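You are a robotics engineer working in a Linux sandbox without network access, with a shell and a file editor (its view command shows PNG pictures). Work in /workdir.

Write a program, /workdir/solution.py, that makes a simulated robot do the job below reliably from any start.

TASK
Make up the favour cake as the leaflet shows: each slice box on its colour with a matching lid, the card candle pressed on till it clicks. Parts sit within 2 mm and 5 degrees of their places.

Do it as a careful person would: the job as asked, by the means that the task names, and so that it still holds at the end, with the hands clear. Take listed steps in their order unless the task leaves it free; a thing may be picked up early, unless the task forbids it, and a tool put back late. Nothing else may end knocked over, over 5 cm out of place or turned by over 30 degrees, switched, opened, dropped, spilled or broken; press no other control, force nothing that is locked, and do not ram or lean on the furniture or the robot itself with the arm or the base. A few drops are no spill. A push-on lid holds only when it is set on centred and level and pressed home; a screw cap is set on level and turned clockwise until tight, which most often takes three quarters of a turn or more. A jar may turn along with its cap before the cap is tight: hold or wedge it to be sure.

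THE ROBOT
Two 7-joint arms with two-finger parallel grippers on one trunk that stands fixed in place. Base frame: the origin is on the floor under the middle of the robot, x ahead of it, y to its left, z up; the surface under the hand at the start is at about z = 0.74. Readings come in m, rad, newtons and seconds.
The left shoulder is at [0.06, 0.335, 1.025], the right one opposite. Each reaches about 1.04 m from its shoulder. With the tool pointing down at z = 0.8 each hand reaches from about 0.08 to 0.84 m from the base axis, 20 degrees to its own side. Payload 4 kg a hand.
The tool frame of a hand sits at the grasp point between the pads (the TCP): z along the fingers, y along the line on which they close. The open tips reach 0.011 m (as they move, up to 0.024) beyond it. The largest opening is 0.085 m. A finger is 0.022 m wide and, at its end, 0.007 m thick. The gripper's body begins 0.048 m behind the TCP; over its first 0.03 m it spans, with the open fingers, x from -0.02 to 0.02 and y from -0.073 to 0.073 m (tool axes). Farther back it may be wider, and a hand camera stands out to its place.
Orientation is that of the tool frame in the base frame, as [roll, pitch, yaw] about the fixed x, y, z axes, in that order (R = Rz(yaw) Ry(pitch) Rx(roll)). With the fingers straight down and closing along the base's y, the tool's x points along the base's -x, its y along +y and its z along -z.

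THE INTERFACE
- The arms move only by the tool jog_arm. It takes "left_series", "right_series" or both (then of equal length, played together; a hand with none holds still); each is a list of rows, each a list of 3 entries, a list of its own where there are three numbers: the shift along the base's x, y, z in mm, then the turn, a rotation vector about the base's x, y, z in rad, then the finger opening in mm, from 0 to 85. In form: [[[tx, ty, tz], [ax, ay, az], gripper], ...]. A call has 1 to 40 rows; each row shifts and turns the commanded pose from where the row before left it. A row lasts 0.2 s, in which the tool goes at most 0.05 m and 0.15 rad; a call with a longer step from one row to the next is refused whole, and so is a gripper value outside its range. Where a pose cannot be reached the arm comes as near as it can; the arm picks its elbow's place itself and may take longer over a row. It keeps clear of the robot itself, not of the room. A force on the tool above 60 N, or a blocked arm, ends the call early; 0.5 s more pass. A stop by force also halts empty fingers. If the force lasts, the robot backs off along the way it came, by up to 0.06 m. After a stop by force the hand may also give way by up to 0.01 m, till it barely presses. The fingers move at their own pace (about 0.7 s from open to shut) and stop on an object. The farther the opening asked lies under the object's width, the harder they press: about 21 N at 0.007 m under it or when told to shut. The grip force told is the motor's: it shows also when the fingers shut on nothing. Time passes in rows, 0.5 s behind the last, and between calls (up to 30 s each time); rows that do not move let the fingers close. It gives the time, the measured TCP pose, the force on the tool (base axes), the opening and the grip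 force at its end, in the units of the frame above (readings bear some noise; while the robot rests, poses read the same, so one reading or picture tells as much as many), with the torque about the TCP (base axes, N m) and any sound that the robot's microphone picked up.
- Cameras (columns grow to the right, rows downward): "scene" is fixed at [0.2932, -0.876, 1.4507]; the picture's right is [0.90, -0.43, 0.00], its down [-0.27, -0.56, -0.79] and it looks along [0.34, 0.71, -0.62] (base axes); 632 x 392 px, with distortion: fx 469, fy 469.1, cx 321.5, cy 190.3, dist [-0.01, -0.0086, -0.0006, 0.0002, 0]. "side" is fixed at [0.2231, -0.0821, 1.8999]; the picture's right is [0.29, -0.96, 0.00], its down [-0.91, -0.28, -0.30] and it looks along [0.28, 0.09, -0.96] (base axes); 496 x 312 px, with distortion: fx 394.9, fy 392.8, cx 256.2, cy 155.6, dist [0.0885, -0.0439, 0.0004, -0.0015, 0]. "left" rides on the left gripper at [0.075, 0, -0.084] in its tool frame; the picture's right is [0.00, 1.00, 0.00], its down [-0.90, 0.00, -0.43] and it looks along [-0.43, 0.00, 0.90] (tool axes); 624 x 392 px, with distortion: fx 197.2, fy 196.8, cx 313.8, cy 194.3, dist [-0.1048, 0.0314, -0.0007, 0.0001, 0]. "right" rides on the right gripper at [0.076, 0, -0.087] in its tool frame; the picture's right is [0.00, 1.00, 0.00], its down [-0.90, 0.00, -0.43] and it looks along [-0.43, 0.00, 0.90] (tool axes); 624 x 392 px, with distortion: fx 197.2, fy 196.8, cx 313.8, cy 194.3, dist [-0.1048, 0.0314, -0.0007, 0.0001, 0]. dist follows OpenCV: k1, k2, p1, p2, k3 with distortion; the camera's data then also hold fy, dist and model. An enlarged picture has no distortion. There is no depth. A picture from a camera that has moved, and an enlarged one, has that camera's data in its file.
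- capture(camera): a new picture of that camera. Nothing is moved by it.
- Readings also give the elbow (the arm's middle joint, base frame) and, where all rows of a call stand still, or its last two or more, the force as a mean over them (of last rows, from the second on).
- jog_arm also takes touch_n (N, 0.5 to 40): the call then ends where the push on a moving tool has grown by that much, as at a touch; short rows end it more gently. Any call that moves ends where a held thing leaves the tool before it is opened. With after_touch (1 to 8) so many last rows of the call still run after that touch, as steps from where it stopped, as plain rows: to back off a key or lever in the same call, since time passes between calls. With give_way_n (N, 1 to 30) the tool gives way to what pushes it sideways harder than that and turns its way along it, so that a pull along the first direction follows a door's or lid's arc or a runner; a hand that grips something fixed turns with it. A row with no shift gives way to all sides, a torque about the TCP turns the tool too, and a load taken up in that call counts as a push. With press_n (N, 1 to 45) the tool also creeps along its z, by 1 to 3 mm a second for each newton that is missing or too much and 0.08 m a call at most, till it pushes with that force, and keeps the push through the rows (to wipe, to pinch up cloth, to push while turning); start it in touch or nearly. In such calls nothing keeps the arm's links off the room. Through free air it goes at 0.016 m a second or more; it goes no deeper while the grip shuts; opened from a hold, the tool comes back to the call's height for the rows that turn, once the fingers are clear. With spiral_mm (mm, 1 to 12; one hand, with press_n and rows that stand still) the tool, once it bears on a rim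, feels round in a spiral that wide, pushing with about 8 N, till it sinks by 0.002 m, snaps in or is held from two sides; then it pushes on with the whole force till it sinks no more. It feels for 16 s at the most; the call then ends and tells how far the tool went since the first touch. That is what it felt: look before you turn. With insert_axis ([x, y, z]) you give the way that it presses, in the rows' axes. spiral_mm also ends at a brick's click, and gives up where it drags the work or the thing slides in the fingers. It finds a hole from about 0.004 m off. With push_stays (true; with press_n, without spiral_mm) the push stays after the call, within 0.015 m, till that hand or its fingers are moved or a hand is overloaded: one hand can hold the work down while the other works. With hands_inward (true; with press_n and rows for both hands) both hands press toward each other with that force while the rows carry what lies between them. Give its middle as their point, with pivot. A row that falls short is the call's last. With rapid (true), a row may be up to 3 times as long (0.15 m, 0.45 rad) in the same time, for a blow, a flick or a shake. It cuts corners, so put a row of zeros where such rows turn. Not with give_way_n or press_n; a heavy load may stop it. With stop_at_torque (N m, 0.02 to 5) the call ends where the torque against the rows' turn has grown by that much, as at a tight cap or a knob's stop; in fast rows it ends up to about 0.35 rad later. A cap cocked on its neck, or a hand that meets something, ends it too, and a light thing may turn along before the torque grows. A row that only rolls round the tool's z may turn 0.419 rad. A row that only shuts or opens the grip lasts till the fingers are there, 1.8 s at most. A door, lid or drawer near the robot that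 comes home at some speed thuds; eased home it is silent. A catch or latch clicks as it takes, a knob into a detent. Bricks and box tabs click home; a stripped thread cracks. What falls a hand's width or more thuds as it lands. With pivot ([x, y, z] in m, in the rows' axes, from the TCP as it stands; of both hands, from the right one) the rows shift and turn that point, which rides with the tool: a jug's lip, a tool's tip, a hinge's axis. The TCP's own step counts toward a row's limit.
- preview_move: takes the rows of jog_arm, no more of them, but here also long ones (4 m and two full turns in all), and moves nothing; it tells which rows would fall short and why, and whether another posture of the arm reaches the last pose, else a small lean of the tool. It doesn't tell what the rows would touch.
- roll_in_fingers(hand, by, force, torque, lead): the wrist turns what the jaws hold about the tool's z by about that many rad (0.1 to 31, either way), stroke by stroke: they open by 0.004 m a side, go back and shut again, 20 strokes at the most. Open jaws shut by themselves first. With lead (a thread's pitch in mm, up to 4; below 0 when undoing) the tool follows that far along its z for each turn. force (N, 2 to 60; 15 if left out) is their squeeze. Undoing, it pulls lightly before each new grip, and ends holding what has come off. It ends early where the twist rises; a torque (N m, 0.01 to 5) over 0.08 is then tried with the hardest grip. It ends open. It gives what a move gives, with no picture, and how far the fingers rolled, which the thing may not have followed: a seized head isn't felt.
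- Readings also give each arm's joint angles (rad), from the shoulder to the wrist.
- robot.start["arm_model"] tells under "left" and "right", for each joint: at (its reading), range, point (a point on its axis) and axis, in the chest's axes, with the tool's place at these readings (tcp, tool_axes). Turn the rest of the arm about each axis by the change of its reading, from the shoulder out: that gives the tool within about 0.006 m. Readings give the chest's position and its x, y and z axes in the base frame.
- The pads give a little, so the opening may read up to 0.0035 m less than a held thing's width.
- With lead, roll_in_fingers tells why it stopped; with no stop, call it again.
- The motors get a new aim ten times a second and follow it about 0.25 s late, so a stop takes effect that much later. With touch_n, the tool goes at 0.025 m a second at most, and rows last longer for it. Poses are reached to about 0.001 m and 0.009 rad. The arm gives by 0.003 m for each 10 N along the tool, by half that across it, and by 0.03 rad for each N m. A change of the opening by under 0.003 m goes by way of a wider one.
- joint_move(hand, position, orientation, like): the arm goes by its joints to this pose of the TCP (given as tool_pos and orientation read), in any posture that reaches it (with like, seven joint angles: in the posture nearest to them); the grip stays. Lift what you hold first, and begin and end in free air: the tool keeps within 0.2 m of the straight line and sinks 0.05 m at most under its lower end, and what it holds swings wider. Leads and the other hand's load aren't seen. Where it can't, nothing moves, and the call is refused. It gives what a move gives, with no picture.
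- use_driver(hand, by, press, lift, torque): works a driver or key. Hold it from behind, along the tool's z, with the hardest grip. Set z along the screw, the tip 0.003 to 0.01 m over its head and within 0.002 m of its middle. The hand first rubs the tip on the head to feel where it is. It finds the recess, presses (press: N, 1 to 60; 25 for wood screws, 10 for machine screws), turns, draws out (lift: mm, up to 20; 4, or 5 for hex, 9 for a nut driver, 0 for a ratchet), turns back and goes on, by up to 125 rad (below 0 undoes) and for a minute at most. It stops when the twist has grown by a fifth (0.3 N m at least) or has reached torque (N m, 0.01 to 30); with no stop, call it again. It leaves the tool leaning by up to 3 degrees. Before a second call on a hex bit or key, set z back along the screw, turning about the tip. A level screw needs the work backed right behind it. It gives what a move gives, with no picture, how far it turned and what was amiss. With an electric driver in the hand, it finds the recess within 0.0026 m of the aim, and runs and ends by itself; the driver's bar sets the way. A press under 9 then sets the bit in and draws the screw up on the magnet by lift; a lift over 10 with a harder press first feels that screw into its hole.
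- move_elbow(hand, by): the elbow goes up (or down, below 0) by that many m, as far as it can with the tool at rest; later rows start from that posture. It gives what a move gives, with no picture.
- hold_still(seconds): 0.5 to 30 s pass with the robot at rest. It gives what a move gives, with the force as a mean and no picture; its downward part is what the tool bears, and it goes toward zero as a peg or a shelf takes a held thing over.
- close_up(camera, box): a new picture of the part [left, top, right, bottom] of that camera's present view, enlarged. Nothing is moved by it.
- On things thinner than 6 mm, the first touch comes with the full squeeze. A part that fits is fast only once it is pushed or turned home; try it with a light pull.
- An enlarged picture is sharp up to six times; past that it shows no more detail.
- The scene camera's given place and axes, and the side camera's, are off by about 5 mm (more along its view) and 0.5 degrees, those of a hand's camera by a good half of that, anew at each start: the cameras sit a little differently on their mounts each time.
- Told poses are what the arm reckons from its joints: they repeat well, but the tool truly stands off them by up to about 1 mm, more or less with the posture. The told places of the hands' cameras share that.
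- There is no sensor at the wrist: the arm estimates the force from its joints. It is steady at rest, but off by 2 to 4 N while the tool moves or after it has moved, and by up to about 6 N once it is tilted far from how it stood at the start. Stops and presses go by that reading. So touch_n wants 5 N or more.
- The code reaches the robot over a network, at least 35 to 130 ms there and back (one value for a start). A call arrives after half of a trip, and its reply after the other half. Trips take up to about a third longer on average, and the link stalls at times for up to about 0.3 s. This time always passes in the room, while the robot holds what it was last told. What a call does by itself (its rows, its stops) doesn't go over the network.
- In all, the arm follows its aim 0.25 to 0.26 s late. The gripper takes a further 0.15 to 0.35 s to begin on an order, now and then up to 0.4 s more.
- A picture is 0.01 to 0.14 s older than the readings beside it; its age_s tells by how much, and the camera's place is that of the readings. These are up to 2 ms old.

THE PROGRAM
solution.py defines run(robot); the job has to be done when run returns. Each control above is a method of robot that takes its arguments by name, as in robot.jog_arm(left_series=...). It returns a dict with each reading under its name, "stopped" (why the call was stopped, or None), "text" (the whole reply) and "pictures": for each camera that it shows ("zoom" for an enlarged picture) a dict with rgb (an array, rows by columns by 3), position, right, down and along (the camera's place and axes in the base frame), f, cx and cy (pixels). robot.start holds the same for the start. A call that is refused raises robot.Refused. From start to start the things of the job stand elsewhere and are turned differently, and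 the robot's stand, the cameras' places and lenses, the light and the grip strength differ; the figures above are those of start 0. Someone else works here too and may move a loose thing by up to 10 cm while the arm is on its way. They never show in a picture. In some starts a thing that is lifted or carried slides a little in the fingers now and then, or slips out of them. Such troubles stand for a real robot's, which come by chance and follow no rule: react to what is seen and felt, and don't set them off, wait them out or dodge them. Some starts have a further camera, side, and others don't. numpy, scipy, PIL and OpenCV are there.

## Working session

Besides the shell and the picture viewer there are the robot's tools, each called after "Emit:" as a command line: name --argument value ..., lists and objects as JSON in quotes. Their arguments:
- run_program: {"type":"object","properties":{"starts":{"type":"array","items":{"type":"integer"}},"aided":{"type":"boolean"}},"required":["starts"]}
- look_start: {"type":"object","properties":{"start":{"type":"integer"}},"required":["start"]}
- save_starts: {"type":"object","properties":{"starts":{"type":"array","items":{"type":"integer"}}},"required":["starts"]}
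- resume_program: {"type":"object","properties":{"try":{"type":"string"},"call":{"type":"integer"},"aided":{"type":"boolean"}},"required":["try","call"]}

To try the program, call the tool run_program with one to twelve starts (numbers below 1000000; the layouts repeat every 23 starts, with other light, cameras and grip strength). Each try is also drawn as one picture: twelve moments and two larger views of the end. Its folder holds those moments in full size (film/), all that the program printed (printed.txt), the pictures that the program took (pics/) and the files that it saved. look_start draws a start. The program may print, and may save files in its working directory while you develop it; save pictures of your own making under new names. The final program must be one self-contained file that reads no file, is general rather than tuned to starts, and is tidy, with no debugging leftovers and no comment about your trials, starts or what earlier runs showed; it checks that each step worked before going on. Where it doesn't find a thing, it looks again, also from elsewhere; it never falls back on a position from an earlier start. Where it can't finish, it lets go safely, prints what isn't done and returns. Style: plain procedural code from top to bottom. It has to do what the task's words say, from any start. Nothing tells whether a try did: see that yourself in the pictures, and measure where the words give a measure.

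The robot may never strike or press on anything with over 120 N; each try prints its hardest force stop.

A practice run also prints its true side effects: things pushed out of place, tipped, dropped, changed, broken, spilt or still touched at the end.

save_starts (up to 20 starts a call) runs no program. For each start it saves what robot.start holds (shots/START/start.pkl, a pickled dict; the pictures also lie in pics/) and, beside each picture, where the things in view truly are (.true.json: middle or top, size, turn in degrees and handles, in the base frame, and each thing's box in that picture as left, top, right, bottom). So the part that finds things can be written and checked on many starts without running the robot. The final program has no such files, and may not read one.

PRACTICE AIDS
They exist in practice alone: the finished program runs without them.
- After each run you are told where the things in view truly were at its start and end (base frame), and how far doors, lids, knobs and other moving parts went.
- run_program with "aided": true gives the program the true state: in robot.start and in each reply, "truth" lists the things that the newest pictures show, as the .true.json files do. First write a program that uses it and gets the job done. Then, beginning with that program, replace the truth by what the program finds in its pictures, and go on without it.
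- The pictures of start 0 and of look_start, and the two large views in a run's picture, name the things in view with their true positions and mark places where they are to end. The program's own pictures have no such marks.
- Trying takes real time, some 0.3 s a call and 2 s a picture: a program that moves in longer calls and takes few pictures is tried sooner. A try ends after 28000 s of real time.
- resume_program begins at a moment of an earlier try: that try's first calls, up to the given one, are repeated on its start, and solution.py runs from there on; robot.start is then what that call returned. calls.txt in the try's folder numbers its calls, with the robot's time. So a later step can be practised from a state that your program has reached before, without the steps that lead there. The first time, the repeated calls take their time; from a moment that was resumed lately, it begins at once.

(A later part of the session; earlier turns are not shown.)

```bash
cd /workdir && cat dev/p3.py
```

```text
# ---------------------------------------------------------------- reach and clearance

def tool_pose(reading, hand):
    turn = Rotation.from_euler("xyz", reading[hand + "_orientation"]).as_rotvec()
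    return frame(np.array(reading[hand + "_tool_pos"]) * 1000, turn)


def arm_line(hand, poses):
    """Length and direction of the line from shoulder to wrist, and the way up from it."""
    line = poses[..., :3, 3] - WRIST_TO_TCP * poses[..., :3, 2] - SHOULDER[hand]
    way = unit(line)
    return norm(line, axis=-1), way, unit(UP - way * way[..., 2:])


def strain(hand, poses):
    """How near to its limits the arm is at these poses, elbow up; over 100 is out of reach."""
    length, way, upward = arm_line(hand, poses)
    bend = np.arccos(np.clip((length ** 2 + FOREARM ** 2 - UPPER_ARM ** 2)
                             / (2 * length * FOREARM), -1, 1))[..., None]
    forearm = np.einsum("...i,...ij->...j", way * np.cos(bend) - upward * np.sin(bend),
                        poses[..., :3, :3])
    pitch = np.arccos(np.clip(forearm[..., 2], -1, 1))
    roll = abs(np.arctan2(forearm[..., 1], forearm[..., 0]))
    excess = np.maximum([(length - 690) / 33, (360 - length) / 80, (roll - 1.9) / 0.7,
                         (pitch - 1.55) / 0.35, (0.55 - pitch) / 0.3], 0)
    return (excess ** 2).sum(0) + 100 * (excess.max(0) > 1)


def hand_skin(opening):
    return np.vstack([skin(finger_solids(opening)), HAND_BODY])


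def clearance(points, things):
    """The least room between the points and the table or the things."""
    room = points[:, 2].min() - TABLE
    for thing in things:
        form = SHAPES[thing["kind"]]
        local, corners = moved(inv(thing["pose"]), points), form["hull"]["corners"]
        local = local[((local > corners.min(0) - 40) & (local < corners.max(0) + 40)).all(1)]
        doubt = {"leaflet": 12, "candle": 3}.get(thing["kind"], 0)
        for body in form["solids"] if len(local) else []:
            planes = body["planes"]
            room = min(room, (local @ planes[:, :3].T + planes[:, 3]).max(1).min() - doubt)
    return room


def besides(world, *excluded):
    return [thing for thing in world["things"] if not any(thing is other for other in excluded)]


# ---------------------------------------------------------------- moving

def stance_of(hand, pose):
    """A pose as wrist x and y, TCP height, lean and roll: a line between two stays in reach."""
    wrist = pose[:3, 3] - WRIST_TO_TCP * pose[:3, 2]
    outward = (wrist - SHOULDER[hand]) * (1, 1, 0)
    roll = np.arctan2(outward @ pose[:3, 1], outward @ pose[:3, 0])
    return np.r_[wrist[:2], pose[2, 3], pose[:2, 2], roll]


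def pose_of(hand, stance):
    z = np.r_[stance[3:5], -np.sqrt(1 - stance[3:5] @ stance[3:5])]
    across = unit(np.cross(z, np.r_[stance[:2] - SHOULDER[hand][:2], 0]))
    y = np.cos(stance[5]) * across + np.sin(stance[5]) * np.cross(across, z)
    return frame_from_axes(np.r_[stance[:2] + WRIST_TO_TCP * z[:2], stance[2]], y, z)


def stance_now(world, hand):
    stance = stance_of(hand, world["tool"][hand])
    last_joint = -SIDE[hand] * world["reading"][hand + "_joint angles"][6]
    stance[5] += 2 * np.pi * round((last_joint - stance[5]) / (2 * np.pi))
    return stance


def sweep(hand, start, end, pace):
    """Poses, one for each row, that ease from one stance to another."""
    coarse = [pose_of(hand, stance) for stance in np.linspace(start, end, 9)]
    steps = np.array([step_between(a, b) for a, b in zip(coarse, coarse[1:])])
    rows = 8 * max(norm(steps[:, :3], axis=1).max() / pace, norm(steps[:, 3:], axis=1).max() / 0.135)
    shares = np.cumsum(np.r_[0.5, np.ones(int(rows)), 0.5, 0.15])
    return [pose_of(hand, start + (end - start) * t) for t in shares / shares[-1] if rows > 0.02]


def note(world, reading):
    world["reading"] = reading
    world["tool"] = {hand: tool_pose(reading, hand) for hand in SIDE}
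    if world["held"] and world["held"]["kind"] == "candle" and "heard: snap" in reading["text"]:
        world["clicked"] = True
    return reading


def play(world, hand, poses, **options):
    """Run through poses, one a row. Returns whether nothing stopped the hand on its way.

    Rows count from the commanded pose, which is followed here and drawn toward the measured one.
    """
    previous = [world["commanded"][hand]] + poses[:-1]
    steps = [step_between(a, b) for a, b in zip(previous, poses)]
    rows = [[step[:3].tolist(), step[3:].tolist(), world["opening"][hand]] for step in steps]
    for first in range(0, len(rows), 40):
        series = {hand + "_series": rows[first:first + 40]}
        reading = note(world, world["robot"].jog_arm(**series, **options))
        if reading["stopped"] or hand + " hand out of reach" in reading["text"]:
            world["commanded"][hand] = world["tool"][hand]
            return False
    world["commanded"][hand] = partway(poses[-1], world["tool"][hand], 0.3)
    return True


def straight(world, hand, goal, pace=25.0, **options):
    start = world["commanded"][hand]
    step = step_between(start, goal)
    rows = int(max(norm(step[:3]) / pace, norm(step[3:]) / 0.1)) + 1
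    poses = [partway(start, goal, (i + 1) / rows) for i in range(rows)]
    arrived = play(world, hand, poses + [goal], **options)
    if not arrived and "on the row's line" in world["reading"]["text"]:
        gone = step_between(start, world["tool"][hand])[:3]
        world["commanded"][hand] = partway(start, goal, gone @ step[:3] / max(step[:3] @ step[:3], 1))
    return arrived


def set_opening(world, hand, opening):
    world["opening"][hand] = opening
    play(world, hand, [world["commanded"][hand]])


def width_of(world, hand):
    return world["reading"][hand + "_width"] * 1000


def lift_elbow(world, hand):
    """Bring a sagging elbow back up, to the posture that reach is planned for."""
    _, way, upward = arm_line(hand, world["tool"][hand])
    elbow = np.array(world["reading"][hand + "_elbow"]) * 1000 - SHOULDER[hand]
    elbow -= way * (way @ elbow)
    rise = norm(elbow) * upward[2] - elbow[2]
    if unit(elbow) @ upward < np.cos(0.45) and rise > 5:
        note(world, world["robot"].move_elbow(hand=hand, by=float(np.clip(rise, 10, 250)) / 1000))


def plan_route(world, hand, goal, points):
    """Up, across and down to the goal, clear of everything known and of anything box-high."""
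    start, end = stance_now(world, hand), stance_of(hand, goal)
    things = besides(world, world["held"])
    pace = 30.0 if world["held"] else 45.0

    def room(poses):
        return min([clearance(moved(pose, points), things) for pose in poses], default=np.inf)

    at_ends = room([world["tool"][hand], goal])
    least = min(5.0, at_ends / 2, at_ends - 1)
    for height in min(start[2], end[2]) + np.r_[0:120:15, 120:300:30]:
        first, last = [np.r_[s[:2], max(s[2], height), s[3:]] for s in (start, end)]
        drawn_in = [np.r_[min(s[0], 480.0), s[1:3], 0, 0, s[5]] for s in (first, last)]
        for stops in [[first, last]] + [[first, *drawn_in, last]] * int(height > TABLE + 200):
            across = [pose for a, b in zip(stops, stops[1:]) for pose in sweep(hand, a, b, pace)]
            low = min([moved(pose, points)[:, 2].min() for pose in across], default=np.inf)
            up, down = sweep(hand, start, first, pace), sweep(hand, last, end, pace)
            if low > TABLE + 54 and room(across) > 12 and room(up + down) > least:
                return up + across + down + [goal]
    raise RuntimeError("no free way for the %s hand" % hand)


def carried_skin(world, hand):
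    """Points all over the hand and what it holds, in the tool frame."""
    points = hand_skin(max(width_of(world, hand), world["opening"][hand]))
    if world["held"]:
        points = np.vstack([points, moved(world["in_hand"], SHAPES[world["held"]["kind"]]["skin"])])
    return points


def travel(world, hand, goal, opening=None):
    """Take the hand, with what it holds, through free air to the goal."""
    if world["active"] not in (None, hand):
        park(world, world["active"])
    world["active"] = hand
    if opening is not None:
        world["opening"][hand] = opening
    points = carried_skin(world, hand)
    for _ in range(4):
        arrived = play(world, hand, plan_route(world, hand, goal, points))
        check_held(world, hand)
        lift_elbow(world, hand)
        if arrived:
            return
    raise RuntimeError("the %s hand did not get where it was sent" % hand)


def park(world, hand):
    roll = np.clip(stance_now(world, hand)[5], -1.5, 1.5)
    travel(world, hand, pose_of(hand, np.array([380, 560 * SIDE[hand], TABLE + 300, 0, 0, roll])))
    world["active"] = None


def check_held(world, hand):
    """Keep track of the held part, and notice when it has left the fingers."""
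    part = world["held"]
    if part:
        part["pose"] = world["tool"][hand] @ world["in_hand"]
        if width_of(world, hand) < 0.4 * HELD_WIDTH[part["kind"]]:
            forget(world, part)
            straight(world, hand, raised(world["tool"][hand], 40))
            raise RuntimeError("the %s slipped out of the fingers" % name_of(part))


def forget(world, part):
    world.update(things=besides(world, part), held=None, last_seen=part["pose"][:3, 3])


def name_of(part):
    return "candle" if part["kind"] == "candle" else "%s %s" % (part["colour"], part["kind"])


# ---------------------------------------------------------------- looking

def look(world, hand, points=None):
    """A view from the hand's camera, enlarged round these points if there are any."""
    camera = world["cameras"][hand]
    pose = world["tool"][hand] @ camera["mount"] @ camera["error"]
    if points is None:
        picture = world["robot"].capture(camera=hand)["pictures"][hand]
    else:
        seen = moved(inv(pose), points)
        slopes = np.clip(seen / np.maximum(seen[:, 2:], 1.0), -1.7, 1.7)
        pixels = cv2.projectPoints(slopes, np.zeros(3), np.zeros(3), camera["lens"], camera["dist"])[0]
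        low = np.clip(pixels.min((0, 1)), 0, camera["size"] - 40)
        high = np.clip(pixels.max((0, 1)), low + 40, camera["size"])
        box = [int(value) for value in (*low, *high)]
        picture = world["robot"].close_up(camera=hand, box=box)["pictures"]["zoom"]
    view = make_view(picture, pose, camera["grey"])
    view["fingers"] = placed(finger_solids(width_of(world, hand)), world["tool"][hand], 1.0)
    return view


def around(middle, radius):
    """Points that frame what lies on the table within this radius."""
    ring = polygon(radius, 12) + middle[:2]
    return np.vstack([at_height(ring, TABLE), at_height(ring, TABLE + 30)])


def corners_of(things, margin=0.0):
    corners = np.vstack([moved(thing["pose"], SHAPES[thing["kind"]]["hull"]["corners"])
                         for thing in things])
    return np.vstack([corners + margin * way for way in np.vstack([np.eye(3), -np.eye(3)])])


def go_to_see(world, hand, point, distance, roll=None, sight=(-0.3, 0.0, 1.0)):
    """Bring the empty hand to where its camera has the point along this line of sight."""
    outward = unit((point - SHOULDER[hand])[:2])
    roll = stance_now(world, hand)[5] if roll is None else roll
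    target = world["cameras"][hand]["mount"][:3, 3] + distance * unit(sight)
    options = []
    for lean in np.arange(0, 0.55, 0.06):
        for turn in np.arange(-2.4, 2.5, 0.3):
            pose = pose_of(hand, np.r_[point, lean * outward, turn])
            pose[:3, 3] += point - moved(pose, target)
            options.append((strain(hand, pose) + 3 * lean + abs(turn - roll), pose))
    points = hand_skin(85)
    for cost, pose in sorted(options, key=lambda option: option[0]):
        if cost < 100 and clearance(moved(pose, points), world["things"]) > 20:
            return travel(world, hand, pose, 85)
    raise RuntimeError("the %s hand has no view of %s" % (hand, point.round()))


def overview(world, hand, x, y, roll):
    """A wide view from high up; y and roll count toward the hand's own side."""
    place = np.array([x, y * SIDE[hand]])
    outward, leans = unit(place - SHOULDER[hand][:2]), np.arange(0, 0.4, 0.03)
    poses = np.array([pose_of(hand, np.r_[place - 400 * lean * outward, TABLE + 290, lean * outward,
                                          roll * SIDE[hand]]) for lean in leans])
    travel(world, hand, poses[np.argmin(strain(hand, poses) + 3 * leans)], 85)
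    return look(world, hand)


def cake(world):
    return [world["board"]] + [thing for thing in world["things"] if thing.get("seat")]


def refit(world, view, things, spread, least, axes=None):
    """Move things to where this view shows them, seeking ever wider. Returns whether it does."""
    best = None
    for scale in (1, 2.5, 5):
        motion, share = fit(view, things, besides(world, *things), scale * np.array(spread), axes)
        if share > least:
            best, least = motion, share + 0.05
        if least > 0.8:
            break
    if best is not None:
        for thing in things:
            thing["pose"] = best @ thing["pose"]
    return best is not None


def find_board(world):
    """Find the board, and the leaflet that the hands must keep clear of."""
    views = []
    for hand in ("right", "left"):
        for x, y, roll in ((580, 130, -1.6), (600, -100, 1.6), (500, 0, 0.0), (640, 220, -1.6)):
            views.append(overview(world, hand, x, y, roll))
            board = {"kind": "board", "pose": guess_board(views[-1])}
            if world["board"] is None and board["pose"] is not None:
                close = look(world, hand, corners_of([board], 15))
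                if refit(world, close, [board], ROUGH, 0.6):
                    colours = patch_colours(close, board["pose"])
                    if sorted(colours) == sorted(2 * list(HUES)):
                        world.update(board=board, colours=colours, things=[board])
            leaflet = find_leaflet(views) if world["board"] and len(views) > 1 else None
            if leaflet is not None:
                world["things"].append({"kind": "leaflet", "pose": leaflet})
                return
    raise RuntimeError("the %s was not found" % ("leaflet" if world["board"] else "cake board"))


def look_at_cake(world, hand):
    """A view in which the cake has been measured anew, even if it has been shifted."""
    board = world["board"]
    for _ in range(2):
        view = look(world, hand, corners_of(cake(world), 10))
        if refit(world, view, cake(world), ROUGH, 0.6):
            return view
        guess = guess_board(look(world, hand))
        if guess is not None:
            turn = SIXTH * round((yaw_of(board["pose"]) - yaw_of(guess)) / SIXTH)
            motion = guess @ frame(turn=UP * turn) @ inv(board["pose"])
            for thing in cake(world):
                thing["pose"] = motion @ thing["pose"]
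    raise RuntimeError("the board cannot be made out")


def calibrate(world, hand):
    """Measure how the camera really sits on the hand, from views of the board all round."""
    board, camera = world["board"], world["cameras"][hand]
    sightings = []
    way = np.copysign(1, stance_now(world, hand)[5])
    for roll, aside, distance in ((2.3, 0.3, 290), (0.8, -0.3, 270), (-0.8, 0.3, 270), (-2.3, -0.3, 290)):
        go_to_see(world, hand, board["pose"][:3, 3], distance, way * roll, (-0.3, aside, 1))
        view = look_at_cake(world, hand)
        sightings.append((world["tool"][hand] @ camera["mount"], inv(view["pose"]) @ board["pose"]))

    def misfit(values):
        error, level = frame(values[:3], values[3:6]), on_table(*values[6:])
        steps = [step_between(level, told @ error @ seen) for told, seen in sightings]
        return np.r_[np.ravel(steps / np.repeat([0.4, 0.002], 3)),
                     values[:6] / (3, 3, 7, 0.006, 0.006, 0.006)]

    start = np.r_[np.zeros(6), board["pose"][:2, 3], yaw_of(board["pose"])]
    result = least_squares(misfit, start, x_scale="jac")
    if abs(result.fun).max() > 6:
        raise RuntimeError("the views of the board do not agree")
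    camera.update(error=frame(result.x[:3], result.x[3:6]), calibrated=True)
    board["pose"] = on_table(*result.x[6:])


def missing(world):
    """Kind and colour of the parts whose places are not known."""
    known = [(thing["kind"], thing.get("colour")) for thing in world["things"]]
    wanted = {(kind, colour): 2 for kind in ("box", "lid") for colour in HUES} | {("candle", None): 1}
    return [name for name, number in wanted.items() if known.count(name) < number]


def find_upright(world, view, middle):
    """Record the parts that stand upright about the middle of an enlarged view."""
    if ("candle", None) in missing(world):
        candle = likeliest(view, guess_standing_candle(view, middle), world["things"], LEVEL)
        if candle and in_full_view(view, candle):
            world["things"] += [candle, {"kind": "block", "pose": raised(candle["pose"], -8)}]
    for blob in strange_blobs(view, world["things"]):
        if norm(blob["middle"] - middle) < 45:
            part = recognise(view, blob, world["things"])
            world["things"] += [part] if part else []


def find_fallen(world, hand, view):
    """Record the missing parts that an enlarged view shows, however they lie."""
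    for kind, colour in missing(world):
        part = recognise_anyhow(view, kind, colour, world["things"])
        if part:
            close = look(world, hand, corners_of([part], 15))
            again = recognise_anyhow(close, kind, colour, world["things"])
            part = likeliest(close, thirds(part) + thirds(again or part), world["things"], ASKEW)
        if part and in_full_view(close, part):
            if abs(clearance(moved(part["pose"], SHAPES[kind]["skin"]), world["things"])) < 9:
                world["things"].append(part)


def scan(world, hand, view):
    """Enlarge each unexplained blob of a wide view, and record the parts that they show."""
    tried = []
    for _ in range(12):
        colours = [colour or "pink" for _, colour in missing(world)]
        middles = [blob["middle"] for blob in strange_blobs(view, world["things"])
                   if (blob["colour"] in colours or ("candle", None) in missing(world))
                   and norm((blob["middle"] - view["pose"][:3, 3])[:2]) < 470
                   and all(norm(blob["middle"] - middle) > 25 for middle in tried)]
        if not middles:
            return
        middle = min(middles, key=lambda point: norm(point - view["pose"][:3, 3]))
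        tried.append(middle)
        close = look(world, hand, np.vstack([around(middle, 65), middle + 70 * UP]))
        if world["last_seen"] is not None:
            find_fallen(world, hand, close)
        find_upright(world, close, middle)
```

```bash
cd /workdir && cat dev/p4.py
```

```text
# ---------------------------------------------------------------- planning a transfer

def grasps_of(kind):
    """Tool poses in a part's frame, with their costs.

    A box is pinched by one wall, a lid is taken by its knob, the candle near its top.
    A box that lies on its side can also be taken from rim to floor.
    """
    poses, costs = [], []
    if kind == "box":
        outline = at_height(wedge(HELD_WIDTH["box"] / 2), 0)
        holds = [(a + (b - a) * share, sign * unit(b - a), cost) for sign in (-1, 1) for a, b, share, cost
                 in zip(outline, outline[1:], (0.45, 0.5, 0.55), (0.6, 0.0, 0.6))]
        for ridge in at_height(polygon(1, 3), 0):
            for lean in np.radians(np.arange(-30, 31, 10)):
                z = moved(frame(turn=UP * lean), -ridge)
                poses += [frame_from_axes((5.8, 0, 22.5) + 24 * ridge, sign * UP, z) for sign in (-1, 1)]
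                costs += [1 + abs(lean)] * 2
    else:
        middle = np.array([KNOB_X if kind == "lid" else 0.0, 0, 0])
        holds = [(middle, way, 0.0) for way in at_height(polygon(1, 24), 0)]
    for middle, way, cost in holds:
        for lean in np.radians(np.r_[-52:53:4, (-90, -75, 75, 90) * (kind == "candle")]):
            rise, z = 11 * abs(np.sin(lean)), way * np.sin(lean) - UP * np.cos(lean)
            if kind == "box":
                depth = 25 - 7 * abs(lean)
                tips = [way * depth * np.tan(lean) / 2 + UP * (45 - depth + rise)]
            elif kind == "lid":
                shift = np.sign(lean) * 11 * (np.cos(lean) - 1 + abs(lean))
                tips = [way * shift + UP * (PLATE + 2.5 + rise)]
            else:
                shallow = (7.5 - 11 * np.cos(lean)) / max(0.5, abs(np.sin(lean)))
                tips = [UP * 69 + 16 * z] + [UP * 60 + shallow * z] * int(abs(lean) > 0.75)
            for rank, tip in enumerate(tips):
                poses.append(frame_from_axes(middle + tip - TCP_TO_TIP * z, np.cross(UP, way), z))
                costs.append(cost + rank + 1.5 * abs(lean) + 3 * min(lean ** 2, 0.8))
    return np.array(poses), np.array(costs)


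def opening_for(kind, grasp):
    """How wide the fingers are opened on their way to a grasp."""
    return 18 + (45 if abs(grasp[2, 1]) > 0.7 else HELD_WIDTH[kind])


@cache
def closing_hand(opening):
    """Points all over the open hand, and all along the way that its fingers go in closing."""
    ends = zip(finger_solids(opening)[:4], finger_solids(opening - 18))
    return np.vstack([hand_skin(opening), skin([solid(a["corners"], b["corners"]) for a, b in ends], 4.0)])


def grasp_room(world, part, pose, grasp):
    """The room for the hand at this grasp of a part that is at this pose."""
    points = moved(pose @ grasp, closing_hand(opening_for(part["kind"], grasp)))
    return clearance(points, besides(world, part))


def effort(hand, poses):
    """The arm's strain, counting a tool that is tilted by over 60 degrees as out of reach."""
    return strain(hand, poses) + 100 * (poses[..., 2, 2] > -0.5)


def best_grasp(world, part, source, targets):
    """The cheapest (cost, hand, grasp, target) that takes the part from source to a target."""
    grasps, costs = GRASPS[part["kind"]]
    for tried in part.get("tried", []):
        costs = costs + 1.5 * ((grasps[:, :3, :3] * tried[:3, :3]).sum((1, 2)) > 2.7)
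    tips = source @ grasps @ np.array([(x, y, TCP_TO_TIP, 1) for x in (-11, 11) for y in (-17, 17)]).T
    options = []
    for hand in SIDE:
        taking = costs + effort(hand, source @ grasps) + 100 * (tips[:, 2].min(1) < TABLE)
        for target in targets:
            total = taking + effort(hand, target @ grasps) + 0.4 * (hand != world["active"])
            options += [(total[i], hand, i, target) for i in np.flatnonzero(total < 100)]
    best, at_source = (np.inf, None, None, None), {}
    for cost, hand, i, target in sorted(options, key=lambda option: option[0]):
        if cost >= best[0]:
            break
        if i not in at_source:
            at_source[i] = grasp_room(world, part, source, grasps[i])
        if at_source[i] > 1 and cost + (8 - at_source[i]) / 5 < best[0]:
            room = min(8.0, at_source[i], grasp_room(world, part, target, grasps[i]))
            cost += (8 - room) / 5 + 2 * (room < 2.5)
            if room > 1 and cost < best[0]:
                best = (cost, hand, grasps[i], target)
    return best


def seated_at(world, seat):
    return next((thing for thing in world["things"] if thing.get("seat") == seat), None)


def seat_poses(world, seat):
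    """The poses in which a part sits at this seat, given as (kind, pocket)."""
    kind, pocket = seat
    board = world["board"]["pose"]
    if kind == "candle":
        return [board @ frame(16 * UP, UP * k * np.pi / 12) for k in range(24)]
    if kind == "lid":
        return [seated_at(world, ("box", pocket))["pose"] @ frame(UP * (45 - PLUG))]
    return [board @ frame(turn=UP * pocket * SIXTH) @ frame((45.5, 0, 6))]


def table_stops(world, part, like):
    """Poses on the bare table, among the things, for a part: upright, or lying like this pose."""
    things = [thing for thing in besides(world, part) if thing["kind"] != "leaflet"]
    used = ConvexHull(world["used"]).equations
    spots = np.mgrid[400:720:20, -460:461:20].reshape(2, -1).T
    spots = spots[(spots @ used[:, :2].T + used[:, 2]).max(1) < 0]
    room = np.min([norm(spots - thing["pose"][:2, 3], axis=1)
                   - {"board": 105, "candle": 70}.get(thing["kind"], 45) for thing in things], axis=0)
    cost = norm(spots - part["pose"][:2, 3], axis=1) / 3 + abs(spots[:, 0] - 560)
    cost += 10 * np.maximum(0, 75 - room)
    chosen = []
    for spot in spots[room > 50][cost[room > 50].argsort()]:
        if all(norm(spot - other) > 120 for other in chosen):
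            chosen.append(spot)
    rests = [np.eye(4)]
    if abs(like[2, 2]) < 0.5 and part["kind"] == "box":
        rests.append(max(resting_poses("box"), key=lambda rest: rest[2, :3] @ like[2, :3]))
    elif abs(like[2, 2]) < 0.5 and part["kind"] == "candle":
        rests = [resting_on("candle", -like[2, :3] * (1, 1, 0))]
    return [on_table(*spot, k * np.pi / 6) @ rest for spot in chosen[:5] for k in range(12) for rest in rests]


def plan_transfer(world, part, seat):
    """(cost, hand, grasp, target, stop): stop is a place on the table for a change of grip, or None."""
    seats = seat_poses(world, seat)
    best = best_grasp(world, part, part["pose"], seats) + (None,)
    if best[0] > REGRIP_COST + (6 if part["kind"] == "candle" else 1):
        stops = table_stops(world, part, part["pose"])
        upright = [stop for stop in stops if stop[2, 2] > 0.9]
        for stop in stops:
            cost, hand, grasp, _ = best_grasp(world, part, part["pose"], [stop])
            cost += REGRIP_COST + norm((stop - part["pose"])[:2, 3]) / 500
            if cost < best[0] and stop[2, 2] < 0.9 and upright:
                cost += REGRIP_COST + 2 + best_grasp(world, part, stop, upright)[0]
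            elif cost < best[0]:
                cost += best_grasp(world, part, stop, seats)[0]
            if cost < best[0]:
                best = (cost, hand, grasp, None, stop)
    return best


GRASPS = {kind: grasps_of(kind) for kind in HELD_WIDTH}
REGRIP_COST = 4.0


# ---------------------------------------------------------------- handling a part

def backed_off(pose, height):
    """The tool drawn back along its fingers until it is about this much higher."""
    return pose @ frame(-UP * height / max(0.7, -pose[2, 2]))


def pick_up(world, part, hand, grasp):
    """Look at the part from just above, grip it and lift it a little."""
    above = backed_off(part["pose"] @ grasp, 50)
    travel(world, hand, above, opening_for(part["kind"], grasp))
    view = look(world, hand, corners_of([part], 12))
    seen = likeliest(view, thirds(part), besides(world, part), LEVEL, ASKEW)
    if not seen:
        forget(world, part)
        raise RuntimeError("the %s is no longer where it was" % name_of(part))
    turn = norm(step_between(part["pose"], seen["pose"])[3:])
    part["pose"] = seen["pose"]
    if turn > 0.5 or grasp_room(world, part, part["pose"], grasp) < -0.5:
        raise RuntimeError("the %s lies otherwise than it seemed to" % name_of(part))
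    part["tried"] = part.get("tried", []) + [grasp]
    goal = part["pose"] @ grasp
    straight(world, hand, backed_off(goal, 45))
    if not straight(world, hand, goal, 5.0, touch_n=8) and norm((world["tool"][hand] - goal)[:3, 3]) > 3:
        straight(world, hand, above)
        raise RuntimeError("the fingers met something on their way to the %s" % name_of(part))
    set_opening(world, hand, 0)
    world.update(held=part, in_hand=inv(grasp), taken_from=part["pose"])
    straight(world, hand, raised(world["tool"][hand], 20), 5.0)
    world["clicked"] = False
    check_held(world, hand)


def measure_in_hand(world, hand, view):
    """See how the part sits in the fingers by now: it can slide and turn between the pads."""
    part, tool = world["held"], world["tool"][hand]
    check_held(world, hand)
    across = np.cross(tool[:3, 1], part["pose"][:3, 2] - 0.01 * tool[:3, 2])
    pads = frame_from_axes(moved(tool, 12 * UP), tool[:3, 1], np.cross(across, tool[:3, 1]))
    seen = refit(world, view, [part], (2, 0.6, 2, 0.006, 0.045, 0.045), 0.55, pads)
    world["in_hand"] = inv(tool) @ part["pose"]
    return seen


def measure_cake(world, view):
    if not refit(world, view, cake(world), (1.5, 1.5, 1, 0.004, 0.004, 0.012), 0.5):
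        raise RuntimeError("the board is not where it was")


def nearest_seat(world, part, seat):
    """The part's seat; for the round candle, turned as the candle is."""
    pose = seat_poses(world, seat)[0]
    if part["kind"] == "candle":
        pose = pose @ frame(turn=UP * yaw_of(inv(pose) @ part["pose"]))
    return pose


def look_at_seat(world, hand, seat):
    """A view of the held part and its seat, in which the cake is measured anew."""
    part = world["held"]
    check_held(world, hand)
    seated = dict(part, pose=nearest_seat(world, part, seat))
    middle = moved(world["board"]["pose"], at_height(hexagon(60), 20 if seat[0] == "box" else 50))
    view = look(world, hand, np.vstack([corners_of([part, seated], 8), middle]))
    measure_cake(world, view)
    return view


def beside_cake(world, hand, above):
    """The tool pose nearest to this one from which no other part shows behind the held lid."""
    others = besides(world, world["held"])
    parts = bodies([thing for thing in others if thing["kind"] in HELD_WIDTH], 0)
    outline = at_height(np.linspace(wedge(-3), np.roll(wedge(-3), 1, 0), 5).reshape(-1, 2), PLATE)
    options = []
    for distance in range(30, 140, 15):
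        for shift in at_height(polygon(distance, 12), 0):
            pose = frame(shift) @ above
            view = {"pose": pose @ world["cameras"][hand]["mount"], "lens": np.eye(3), "fingers": []}
            behind = onto_plane(view, project(view, moved(pose @ world["in_hand"], outline)), TABLE)
            options.append((distance + 15 * hidden(view, behind, parts).sum() + 10 * strain(hand, pose), pose))
    points = carried_skin(world, hand)
    free = (pose for _, pose in sorted(options, key=lambda option: option[0])
            if clearance(moved(pose, points), others) > 13)
    return next(free, above)


def let_go(world, hand):
    """Open the fingers a little and draw them back along their own length."""
    set_opening(world, hand, min(85.0, width_of(world, hand) + 12))
    world["held"] = None
    straight(world, hand, backed_off(world["tool"][hand], 42), 15.0)


def set_down(world, hand, stop):
    """Put the held part down on the table."""
    part = world["held"]
    travel(world, hand, raised(stop, 56) @ inv(world["in_hand"]))
    measure_in_hand(world, hand, look(world, hand, corners_of([part], 12)))
    straight(world, hand, raised(stop, 50) @ inv(world["in_hand"]))
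    straight(world, hand, raised(stop, -1) @ inv(world["in_hand"]), 4.0, touch_n=7)
    check_held(world, hand)
    let_go(world, hand)


def put_aside(world, hand):
    """Free the hand of a part that could not be seated."""
    part, grasp = world["held"], inv(world["in_hand"])
    stops = [stop for stop in table_stops(world, part, world["taken_from"])
             if effort(hand, stop @ grasp) < 100 and grasp_room(world, part, stop, grasp) > 1]
    stops.sort(key=lambda stop: effort(hand, stop @ grasp) + norm((stop - part["pose"])[:2, 3]) / 200)
    set_down(world, hand, stops[0] if stops else world["taken_from"])


def insert(world, hand, seat, target):
    """Carry the held part to its seat and lower it in until it bears there."""
    part, kind = world["held"], seat[0]
    clear, lip, slack = {"box": (58, 14, 6), "lid": (24, PLUG, 4), "candle": (52, 12, 8)}[kind]
    goal = target @ inv(world["in_hand"])
    for nudge in at_height(np.vstack([np.zeros((2, 2)), polygon(0.9, 3)]), 0):
        above = raised(goal, clear)
        travel(world, hand, beside_cake(world, hand, above) if kind == "lid" else above)
        view = look_at_seat(world, hand, seat)
        if not measure_in_hand(world, hand, view):
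            raise RuntimeError("the %s cannot be made out in the fingers" % name_of(part))
        goal = nearest_seat(world, part, seat) @ inv(world["in_hand"])
        travel(world, hand, raised(goal, clear))
        if not straight(world, hand, raised(goal, lip + 5), 5.0, touch_n=8):
            check_held(world, hand)
            continue
        view = look_at_seat(world, hand, seat)
        if kind != "lid":
            measure_in_hand(world, hand, view)
        goal = frame(nudge) @ nearest_seat(world, part, seat) @ inv(world["in_hand"])
        straight(world, hand, raised(goal, lip + 2))
        straight(world, hand, raised(goal, -3), 1.5, touch_n=6)
        check_held(world, hand)
        if (world["tool"][hand] - goal)[2, 3] < slack or kind == "candle" and world["clicked"]:
            return goal
        straight(world, hand, raised(goal, lip + 5), 3.0)
    raise RuntimeError("the %s does not go in" % name_of(part))


def press_candle(world, hand, goal):
    """Press the held candle down on the peg, ever harder, till it clicks."""
    for force in (10, 16, 24, 34):
        if not world["clicked"]:
            straight(world, hand, raised(goal, -12), 1.0, touch_n=force)
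            check_held(world, hand)


def seat_error(world, part, seat):
    """How far a part is from its seat, as a share of what the job allows."""
    miss = step_between(nearest_seat(world, part, seat), part["pose"])
    return max(norm(miss[:2]) / 2, abs(miss[2]) / 2, norm(miss[3:]) / np.radians(5))


def sits_right(world, hand, part, seat):
    """Look at a part that has been let go, if need be from other sides too."""
    for roll in (None, 1.2, -1.2):
        if roll is not None:
            go_to_see(world, hand, part["pose"][:3, 3], 210, roll)
        view = look(world, hand, corners_of([part, world["board"]]))
        measure_cake(world, view)
        seen = refit(world, view, [part], (1, 1, 1, 0.02, 0.02, 0.02), 0.6)
        if seen and seat_error(world, part, seat) < 0.95:
            return True
    if not seen and not world["clicked"]:
        forget(world, part)
    return False


def check_seated(world, hand, part, seat):
    """Make a part that sits right a piece of the cake."""
    if not sits_right(world, hand, part, seat):
        raise RuntimeError("the %s does not sit right" % name_of(part))
    if part["kind"] == "candle" and not world["clicked"]:
        raise RuntimeError("the candle has not clicked")
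    seated = nearest_seat(world, part, seat)
    offset = inv(seated) @ part["pose"]
    part.update(seat=seat, pose=seated @ frame(offset[:3, 3] * (1, 1, 0), UP * yaw_of(offset)))


# ---------------------------------------------------------------- the job

def nearer_hand(point):
    return "left" if point[1] > 0 else "right"


def look_round(world, point, roll):
    """Look for the missing parts from above a point."""
    hand = nearer_hand(point) if abs(point[1]) > 150 else world["active"] or nearer_hand(point)
    middle = np.r_[point[:2], TABLE + 25]
    go_to_see(world, hand, middle, 270, roll, (0.0, 0.0, 1.0))
    if norm(middle - world["board"]["pose"][:3, 3]) < 180:
        refit(world, look(world, hand, corners_of(cake(world))), cake(world), LEVEL, 0.55)
    find_fallen(world, hand, look(world, hand, around(middle, 100)))
    if missing(world):
        scan(world, hand, look(world, hand))


def search(world):
    """Look for the missing parts: where one was last seen, then all over the table."""
    last_seen, board = world["last_seen"], world["board"]["pose"][:3, 3]
    for roll in (None, 1.8, -1.8):
        if missing(world) and last_seen is not None:
            look_round(world, last_seen, roll)
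    stations = [(hand, x, y, roll) for hand in SIDE for x, y, roll in
                ((640, 200, 1.6), (520, 380, -1.6), (480, 60, 1.6), (700, 400, -1.6),
                 (660, 60, -1.6), (600, 480, 1.6), (480, 250, 0.0))]
    focus = board if last_seen is None else last_seen
    stations.sort(key=lambda s: norm(focus[:2] - (s[1], (s[2] + 50 * s[3]) * SIDE[s[0]])))
    for hand, x, y, roll in stations:
        if missing(world):
            scan(world, hand, overview(world, hand, x, y, roll))
    for roll in (0.9, -0.9):
        if missing(world):
            look_round(world, board, roll)
    if missing(world):
        raise RuntimeError("a %s was not found" % name_of(dict(zip(("kind", "colour"), missing(world)[0]))))


def survey(world):
    """Find everything on the table, and calibrate both hand cameras."""
    for hand in SIDE:
        park(world, hand)
    if world["board"] is None:
        find_board(world)
    for hand in ("right", "left"):
        if not world["cameras"][hand]["calibrated"]:
            calibrate(world, hand)
            for x, y, roll in ((640, 200, 1.6), (560, 340, -1.6)):
                scan(world, hand, overview(world, hand, x, y, roll))
    search(world)
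    world["used"] = [thing["pose"][:2, 3] for thing in world["things"]]
    world["seats"] = leaflet_order(world)


def leaflet_order(world):
    """The seats in the leaflet's order: far boxes, near boxes, far lids, near lids, candle."""
    places = [seat_poses(world, ("box", pocket))[0][:3, 3] for pocket in range(6)]
    far = sorted(range(6), key=lambda pocket: -places[pocket][0])[:3]
    pockets = sorted(range(6), key=lambda k: (k not in far, -norm(places[k] - SHOULDER["left"])))
    return [(kind, pocket) for kind in ("box", "lid") for pocket in pockets] + [("candle", None)]


def wanted_at(world, seat):
    kind, pocket = seat
    return {"kind": kind, "colour": None if kind == "candle" else world["colours"][pocket]}


def fill(world, seat):
    """One attempt to bring the right part to a seat, or a step nearer to it."""
    search(world)
    wanted = wanted_at(world, seat)
    parts = [thing for thing in world["things"]
             if wanted.items() <= thing.items() and "seat" not in thing]
    for part in parts:
        if world["clicked"] if seat[0] == "candle" else seat_error(world, part, seat) < 0.95:
            hand = world["active"] or nearer_hand(part["pose"][:3, 3])
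            go_to_see(world, hand, part["pose"][:3, 3], 230)
            return check_seated(world, hand, part, seat)
    plans = [(*plan_transfer(world, part, seat), part) for part in parts]
    standing = [part["pose"][2, 2] > 0.997 and part["pose"][2, 3] < TABLE + 5 for part in parts]
    cost, hand, grasp, target, stop, part = plans[np.argmin([plan[0] for plan in plans] + 50 * np.array(standing))]
    if cost == np.inf:
        forget(world, part)
        raise RuntimeError("the %s cannot be gripped as it lies" % name_of(part))
    pick_up(world, part, hand, grasp)
    if stop is not None:
        set_down(world, hand, stop)
        part["tried"].pop()
        return
    goal = insert(world, hand, seat, target)
    if seat[0] == "candle":
        press_candle(world, hand, goal)
    part["pose"] = nearest_seat(world, part, seat)
    let_go(world, hand)
    check_seated(world, hand, part, seat)


def free_hand(world):
    """After a setback, put down what is still held, and see where the cake stands."""
    hand = world["active"]
    if world["held"] and world["held"]["kind"] == "candle" and world["clicked"]:
        let_go(world, hand)
    elif world["held"]:
        put_aside(world, hand)
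        go_to_see(world, hand, world["board"]["pose"][:3, 3], 290)
        look_at_cake(world, hand)


def new_world(robot):
    world = {"robot": robot, "things": [], "board": None, "seats": None, "last_seen": None,
             "held": None, "active": None, "clicked": False,
             "opening": {hand: 85 for hand in SIDE}, "cameras": {}}
    note(world, robot.start)
    world["commanded"] = dict(world["tool"])
    for hand in SIDE:
        picture = robot.start["pictures"][hand]
        view = make_view(picture, camera_pose(picture), 1)
        view["fingers"] = placed(finger_solids(85), world["tool"][hand], 3.0)
        world["cameras"][hand] = {
            "mount": inv(world["tool"][hand]) @ view["pose"], "error": np.eye(4), "calibrated": False,
            "lens": view["lens"], "dist": np.array(picture["dist"], float),
            "size": np.array(view["rgb"].shape[1::-1]), "grey": table_grey(view)}
    return world


def attempt(world, step, *arguments):
    """Carry out a step, and tell what went wrong if it fails."""
    try:
        step(world, *arguments)
    except (RuntimeError, world["robot"].Refused) as trouble:
        print("setback:", trouble)


def make_cake(world):
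    for _ in range(3):
        if world["seats"] is None:
            attempt(world, survey)
    for seat in world["seats"] or []:
        for _ in range(8):
            if not seated_at(world, seat):
                attempt(world, free_hand)
            if not seated_at(world, seat) and not world["held"]:
                attempt(world, fill, seat)
        if not seated_at(world, seat):
            return


def lower_and_let_go(world, hand):
    drop = corners_of([world["held"]])[:, 2].min() - TABLE
    straight(world, hand, raised(world["tool"][hand], -drop), 4.0, touch_n=7)
    let_go(world, hand)


def run(robot):
    world = new_world(robot)
    make_cake(world)
    attempt(world, free_hand)
    if world["held"]:
        attempt(world, lower_and_let_go, world["active"])
    if world["active"]:
        attempt(world, park, world["active"])
    if world["seats"] is None:
        print("not done: the board and all its parts could not be found")
        return
    unseated = [name_of(wanted_at(world, seat)) for seat in world["seats"] if not seated_at(world, seat)]
    print("not done: " + ", ".join(unseated) if unseated else "the cake is made up")
```

```bash
cd /workdir && cat dev/debug.py; cat dev/lg.sh; cat dev/sf.py; cat dev/ld.py; cat dev/ed.py; ls runs | tail -30
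```

```text
# ======== debug wrapper (not part of the final program)
import pickle as _pk, time as _time, builtins as _b, traceback as _tb
_LOG=open('log.txt','w'); _ST={'call':0,'t':0,'view':0}; _FITS=[]; _VIEWS={}; _SUM=[]; _CK={}
def _log(*a): _b.print('[%d %.0fs]'%(_ST['call'],_ST['t']),*a,file=_LOG,flush=True)
def print(*a): _log('PRINT',*a); _SUM.append('[%d] '%_ST['call']+' '.join(map(str,a)))
def _p(p): return None if p is None else (p[:3,3].round(1).tolist(),np.degrees(Rotation.from_matrix(p[:3,:3]).as_euler('xyz')).round(1).tolist())
class _R:
    def __init__(s,r): s.r=r; s.start=r.start; s.Refused=r.Refused
    def __getattr__(s,n):
        def f(**k):
            r=getattr(s.r,n)(**k); _ST['call']+=1; _ST['t']=r.get('time_s',_ST['t'])
            if n in('capture','close_up'):
                _ST['pic']=list(r['pictures'].values())[0]; _ST['truth']=r.get('truth'); return r
            h=k.get('hand') or ('left' if 'left_series' in k else 'right')
            x=[l[:300] for l in r['text'].split('\n') if not l.startswith(('left_','right_','chest','time','left joints','right joints'))]
            _log('  .',n,h,len(k.get(h+'_series',[])),{a:b for a,b in k.items() if 'series' not in a and a!='hand'} or '',np.round(np.array(r[h+'_tool_pos'])*1000,1).tolist(),'F',r[h+'_contact_force'],'w',r[h+'_width'],r[h+'_grip_force'],'q',r[h+'_joint angles'][3:],('!! '+str(x)) if x else '')
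            return r
        return f
def _wrap(name,before=None,after=None):
    g=globals()
    if name not in g: return
    o=g[name]
    def f(*a,**k):
        if before: before(*a,**k)
        t=_time.time(); r=o(*a,**k); t=_time.time()-t
        if after: after(r,*a,**k)
        if t>8 and name.startswith('plan'): _log('SLOW',name,round(t))
        return r
    g[name]=f
def _look(v,world,hand,*a,**k):
    v['id']=_ST['call']; pic=dict(_ST['pic']); pic['rgb']=cv2.imencode('.png',np.ascontiguousarray(pic['rgb']))[1]
    _VIEWS[v['id']]=dict(pic=pic,hand=hand,pose=v['pose'],grey=world['cameras'][hand]['grey'],fingers=v['fingers'],tool=world['tool'][hand],things=[dict(t) for t in world['things']],truth=_ST['truth'])
def _fit(r,v,things,others,spread,pivot=None):
    if _ST.get('quiet'): return
    _FITS.append(dict(view=v.get('id'),things=[dict(t) for t in things],others=[dict(t) for t in others],spread=spread,pivot=pivot,result=r))
    _log('  fit#%d'%(len(_FITS)-1),things[0]['kind'],len(things),_p(r[0]@things[0]['pose']),'share %.2f'%r[1],'moved %.1f'%norm((r[0]@things[0]['pose']-things[0]['pose'])[:3,3]))
def _seated(r,world,hand,part,seat):
    _log('SEATED',r,seat,_p(inv(nearest_seat(world,part,seat))@part['pose']))
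def _ck(world,*a):
    _log('FILL',*a); _CK[_ST['call']]=_pk.dumps({k:v for k,v in world.items() if k!='robot'})
_wrap('look',None,_look); _wrap('fit',None,_fit); _wrap('sits_right',None,_seated); _wrap('fill',_ck)
_wrap('calibrate',None,lambda r,w,h:_log('CAL',h,_p(w['cameras'][h]['error']),_p(w['board']['pose']),w['colours'],w['cameras'][h]['grey']))
_wrap('likeliest',lambda *a:_ST.update(quiet=1),lambda r,v,g,k,*sp:(_ST.update(quiet=0),_log('  likeliest',len(g),r and name_of(r)),r and fit(v,[r],k,(.1,.1,.1,.001,.001,.001))))
_wrap('least_squares',None,lambda r,*a,**k:_log('  residuals',r.fun.round(1).tolist()))
_wrap('find_leaflet',None,lambda r,*a:_log('LEAFLET',_p(r)))
_wrap('survey',None,lambda r,w:[_log('THING',t['kind'],t.get('colour'),_p(t['pose'])) for t in w['things']])
_wrap('plan_transfer',None,lambda r,w,p,s:_log('PLAN',name_of(p),_p(p['pose']),round(r[0],2),r[1],'lean',r[2] is not None and round(np.degrees(np.arccos(min(1,-r[2][2,2])))),'to',_p(r[4])))
_wrap('pick_up',lambda w,p,h,g:_log('PICK',name_of(p),h,_p(p['pose'])))
_wrap('measure_in_hand',lambda w,h,v:_ST.update(ih=w['in_hand']),lambda r,w,h,v:_log('INHAND change',_p(inv(_ST['ih'])@w['in_hand'])))
def _st(r,w,h,g,pace=0,**k):
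    if w['held'] and pace==1.5: _log('DOWN',w['held']['kind'],'tool-goal',(w['tool'][h]-g)[:3,3].round(1)-(0,0,3),w['reading'][h+'_contact_force'])
_wrap('straight',None,_st)
_wrap('find_fallen',None,lambda r,w,h,v:_log('FALLEN view',v['id'],'missing',missing(w),w['things'][-1]['kind'],_p(w['things'][-1]['pose'])))
_run=run
def run(robot):
    t=_time.time()
    try: _run(_R(robot))
    except Exception: print(_tb.format_exc()[-700:])
    _pk.dump(dict(fits=_FITS,views=_VIEWS,ck=_CK),open('dbg.pkl','wb'))
    _b.print('\n'.join(_SUM)); _b.print('real %.0f s cpu %.0f s, %d pictures'%(_time.time()-t,_time.process_time(),len(_VIEWS)))

DROP=None
def _drops():
    g=globals(); o=g['play']; done=set()
    def play(world,hand,poses,**k):
        h=world['held']
        if 'rng' not in _ST:
            _ST['rng']=np.random.default_rng(int(abs(world['robot'].start['left_tool_pos'][0]*1e4+world['robot'].start['pictures']['left']['f']*10))); _ST['mode']=DROP[_ST['rng'].integers(len(DROP))]
        key=sum('seat' in t for t in world['things'])
        if h and not k and len(poses)>8 and key not in done and norm((poses[-1]-poses[0])[:2,3])>60:
            done.add(key)
            if _ST['rng'].random()<_ST['mode'].get(h['kind'],0):
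                n=int(_ST['rng'].integers(0,len(poses)-2)); poses=(poses+poses[-1:]*4)[:n+4]; previous=[world['commanded'][hand]]+poses[:-1]
                rows=[[s[:3].tolist(),s[3:].tolist(),0 if i<n else width_of(world,hand)+4] for i,s in enumerate(step_between(a,b) for a,b in zip(previous,poses))]
                rows+=[[[0,0,25],[0,0,0],rows[-1][2]]]*2
                note(world,world['robot'].jog_arm(**{hand+'_series':rows})); world['commanded'][hand]=world['tool'][hand]
                _log('TESTDROP',name_of(h),n); o(world,hand,[world['tool'][hand]]); return False
        return o(world,hand,poses,**k)
    g['play']=play
#!/bin/bash
# lg.sh run from to
awk -F'[][ ]' -v a=$2 -v b=$3 '$2>=a && $2<=b' /workdir/runs/$1*/log.txt | sed "s/ jog_arm//; s/ q \[[-0-9., ]*\]//; s/: the force on the tool changed.*/ TOUCH/; s/ (left hand)//; s/ (right hand)//; s/, /,/g; s/'touch_n': /t/" | cut -c1-220
# sf.py run out cols fitno...   draws fits
exec(open('/workdir/dev/ld.py').read())
D,d=load(sys.argv[1]); cols=int(sys.argv[3]); ims=[]
sc=2 if cols==1 else 1.25 if cols==2 else 0.85
for n in sys.argv[4:]:
    img=None
    for m,col in zip(n.split(','),((255,0,0),(0,0,255))):
        if m[0] in 'vr':
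            v=getview(D,int(m[1:])); img=draw(v,[],scale=sc)
            if m[0]=='v':
                for t in D['views'][v['id']]['things']: img=draw(v,[t],scale=sc,img=img)
        else:
            f=D['fits'][int(m)]; v=getview(D,f['view'])
            img=draw(v,[dict(t,pose=f['result'][0]@t['pose']) for t in f['things']],f['others'],sc,col,img)
    c=np.zeros((int(392*sc)+2,int(624*sc)+2,3),np.uint8); img=img[:c.shape[0],:c.shape[1]]; c[:img.shape[0],:img.shape[1]]=img
    cv2.putText(c,n,(5,20),0,.7,(255,255,0),2); ims.append(c)
while len(ims)%cols: ims.append(ims[0]*0)
save(sys.argv[2],np.vstack([np.hstack(ims[i:i+cols]) for i in range(0,len(ims),cols)]))
import pickle,sys,re
exec(open('/workdir/dev/main.py').read())
np.set_printoptions(precision=2,suppress=True,linewidth=200)
def load(run):
    import glob
    d=glob.glob('/workdir/runs/%s*'%run)[0]
    return pickle.load(open(d+'/dbg.pkl','rb')),d
def getview(D,i):
    v=D['views'][i]; pic=dict(v['pic']); pic['rgb']=cv2.imdecode(pic['rgb'],1)
    w=make_view(pic,v['pose'] if 'pose' in v else camera_pose(pic)@v['error'],v['grey']); w['fingers']=v['fingers']; w['id']=i
    return w
def P(p): return None if p is None else (p[:3,3].round(1).tolist(),np.degrees(Rotation.from_matrix(p[:3,:3]).as_euler('xyz')).round(1).tolist())
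def draw(view,things,others=(),scale=2,col=(255,0,0),img=None):
    if img is None: img=cv2.resize(np.clip(view['rgb'],0,255).astype(np.uint8),None,fx=scale,fy=scale,interpolation=cv2.INTER_CUBIC)
    things=[t for t in things if len(SHAPES[t['kind']]['edges'])]
    if things:
        pts,_=visible_edges(view,things,list(others))
        for p in project(view,pts): cv2.circle(img,tuple(int(round(x)) for x in (p+.5)*scale-.5),1,col,-1)
    return img
def save(name,img): cv2.imwrite('/workdir/out/'+name,img[:,:,::-1])
def tr(truth,kind,pos):
    c=[t for t in truth or [] if t['name'].endswith(kind)]
    return min(c,key=lambda t:norm(np.array(t['centre'][:2])*1000-pos[:2])) if c else None
def yawerr(t,pose): return (np.degrees(yaw_of(pose))-t['yaw']-90+180)%360-180
def sub(f,*pairs):
    p='/workdir/dev/'+f; s=open(p).read()
    for a,b in zip(pairs[::2],pairs[1::2]):
        if a not in s: print('MISSING in',f,':',a[:70])
        s=s.replace(a,b)
    open(p,'w').write(s)
def between(f,a,b,new):
    p='/workdir/dev/'+f; s=open(p).read()
    i=s.index(a); j=s.index(b,i) if b else len(s)
    open(p,'w').write(s[:i]+new+s[j:])
013_start16
013_start17
013_start20
013_start22
013_start6
013_start7
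013_start8
013_start9
014_start10
014_start11
014_start12
014_start14
014_start15
014_start16
014_start17
014_start18
014_start19
014_start21
014_start22
014_start9
015_start23
015_start24
015_start25
015_start26
015_start27
015_start28
015_start29
015_start30
015_start31
015_start36
```

```bash
cd /workdir && dev/lg.sh 015_start29 295 330 | grep -v "fit#" | head -70
```

```text
[295 576s]   . right 18  [639.6,62.7,848.4] F [-0.4,-0.6,1.4] w 0.0131 38.7 
[296 576s] INHAND change ([-0.2,-0.3,0.8],[0.4,0.1,0.1])
[297 578s]   . right 6  [693.4,9.2,848.3] F [-0.9,0.4,0.7] w 0.0131 39.4 
[298 580s]   . right 4 {t8} [693.8,9.2,836.3] F [-0.1,0.2,0.3] w 0.0131 38.4 
[300 581s]   . right 2  [692.4,9.8,833.1] F [0.4,-1.5,0.2] w 0.0131 38.8 
[301 584s]   . right 9 {t6} [693.1,10.3,824.2] F [-0.8,-1.6,2.6] w 0.0131 38.9 !! ["stopped in row 9 TOUCH
[301 584s] DOWN lid tool-goal [0.5 0.6 0. ] [-0.8,-1.6,2.6]
[302 585s]   . right 1  [693.0,10.3,824.1] F [-0.3,-1.5,2.5] w 0.0248 0.1 
[303 586s]   . right 4  [685.3,14.7,866.2] F [1.1,0.9,0.1] w 0.0248 0.0 
[304 586s] SEATED True ('lid',1) ([0.6,0.0,-0.0],[0.1,0.3,0.1])
[304 586s] FILL ('lid',4)
[304 586s] PLAN yellow lid ([750.3,-221.9,739.6],[0.1,0.0,-6.0]) 0.33 right lean 4 to None
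[304 586s] PICK yellow lid right ([750.3,-221.9,739.6],[0.1,0.0,-6.0])
[305 593s]   . right 26  [755.7,-218.0,826.9] F [0.7,-0.7,2.4] w 0.032 0.1 
[306 593s]   likeliest 3 yellow lid
[307 595s]   . right 2  [754.8,-219.6,824.2] F [1.4,0.3,1.8] w 0.032 0.0 
[308 598s]   . right 11 {t8} [755.5,-222.6,778.8] F [-0.8,0.5,2.1] w 0.032 0.0 
[309 599s]   . right 1  [755.6,-222.6,779.1] F [-0.1,-0.2,1.1] w 0.0136 38.7 
[310 601s]   . right 5  [755.6,-222.4,798.7] F [-0.2,0.0,-0.7] w 0.0136 38.5 
[311 606s]   . right 24  [570.9,-63.7,909.0] F [-0.3,-0.4,-0.8] w 0.0179 0.0 
[311 606s] TESTDROP yellow lid 18
[312 607s]   . right 1  [570.9,-63.8,907.9] F [0.4,0.1,1.6] w 0.0 31.3 
[313 609s]   . right 3  [571.6,-64.2,947.9] F [0.2,-0.1,-1.1] w 0.0 31.2 
[313 609s] PRINT setback: the yellow lid slipped out of the fingers
[313 609s] FILL ('lid',4)
[314 610s]   . right 5  [498.2,-71.5,948.0] F [0.6,-0.1,0.0] w 0.0848 0.1 
[316 610s]   likeliest 18 yellow lid
[317 610s]   likeliest 18 None
[317 610s]   likeliest 6 None
[317 610s] FALLEN view 316 missing [('lid','yellow')] box ([624.2,-33.6,746.2],[0.1,-0.2,178.4])
[319 627s]   . right 19  [622.9,-116.6,947.6] F [-0.8,-0.1,0.3] w 0.0848 0.0 
[321 627s]   likeliest 18 None
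[321 627s] FALLEN view 321 missing [('lid','yellow')] box ([623.0,-33.4,746.5],[0.1,0.1,178.4])
[323 640s]   . right 30  [554.9,16.5,947.8] F [0.5,0.6,0.3] w 0.0848 0.0 
[325 640s]   likeliest 18 None
[325 640s] FALLEN view 325 missing [('lid','yellow')] box ([623.9,-34.6,746.5],[-0.1,0.3,178.3])
[327 649s]   . right 17  [378.9,-559.7,1038.7] F [1.0,1.4,1.2] w 0.0848 0.0 
[328 657s]   . left 35  [653.4,61.8,1031.1] F [0.9,0.9,-0.1] w 0.0848 0.1 
[330 661s]   . left 16  [379.9,559.7,1041.3] F [0.8,-1.1,1.4] w 0.0848 0.0 
```

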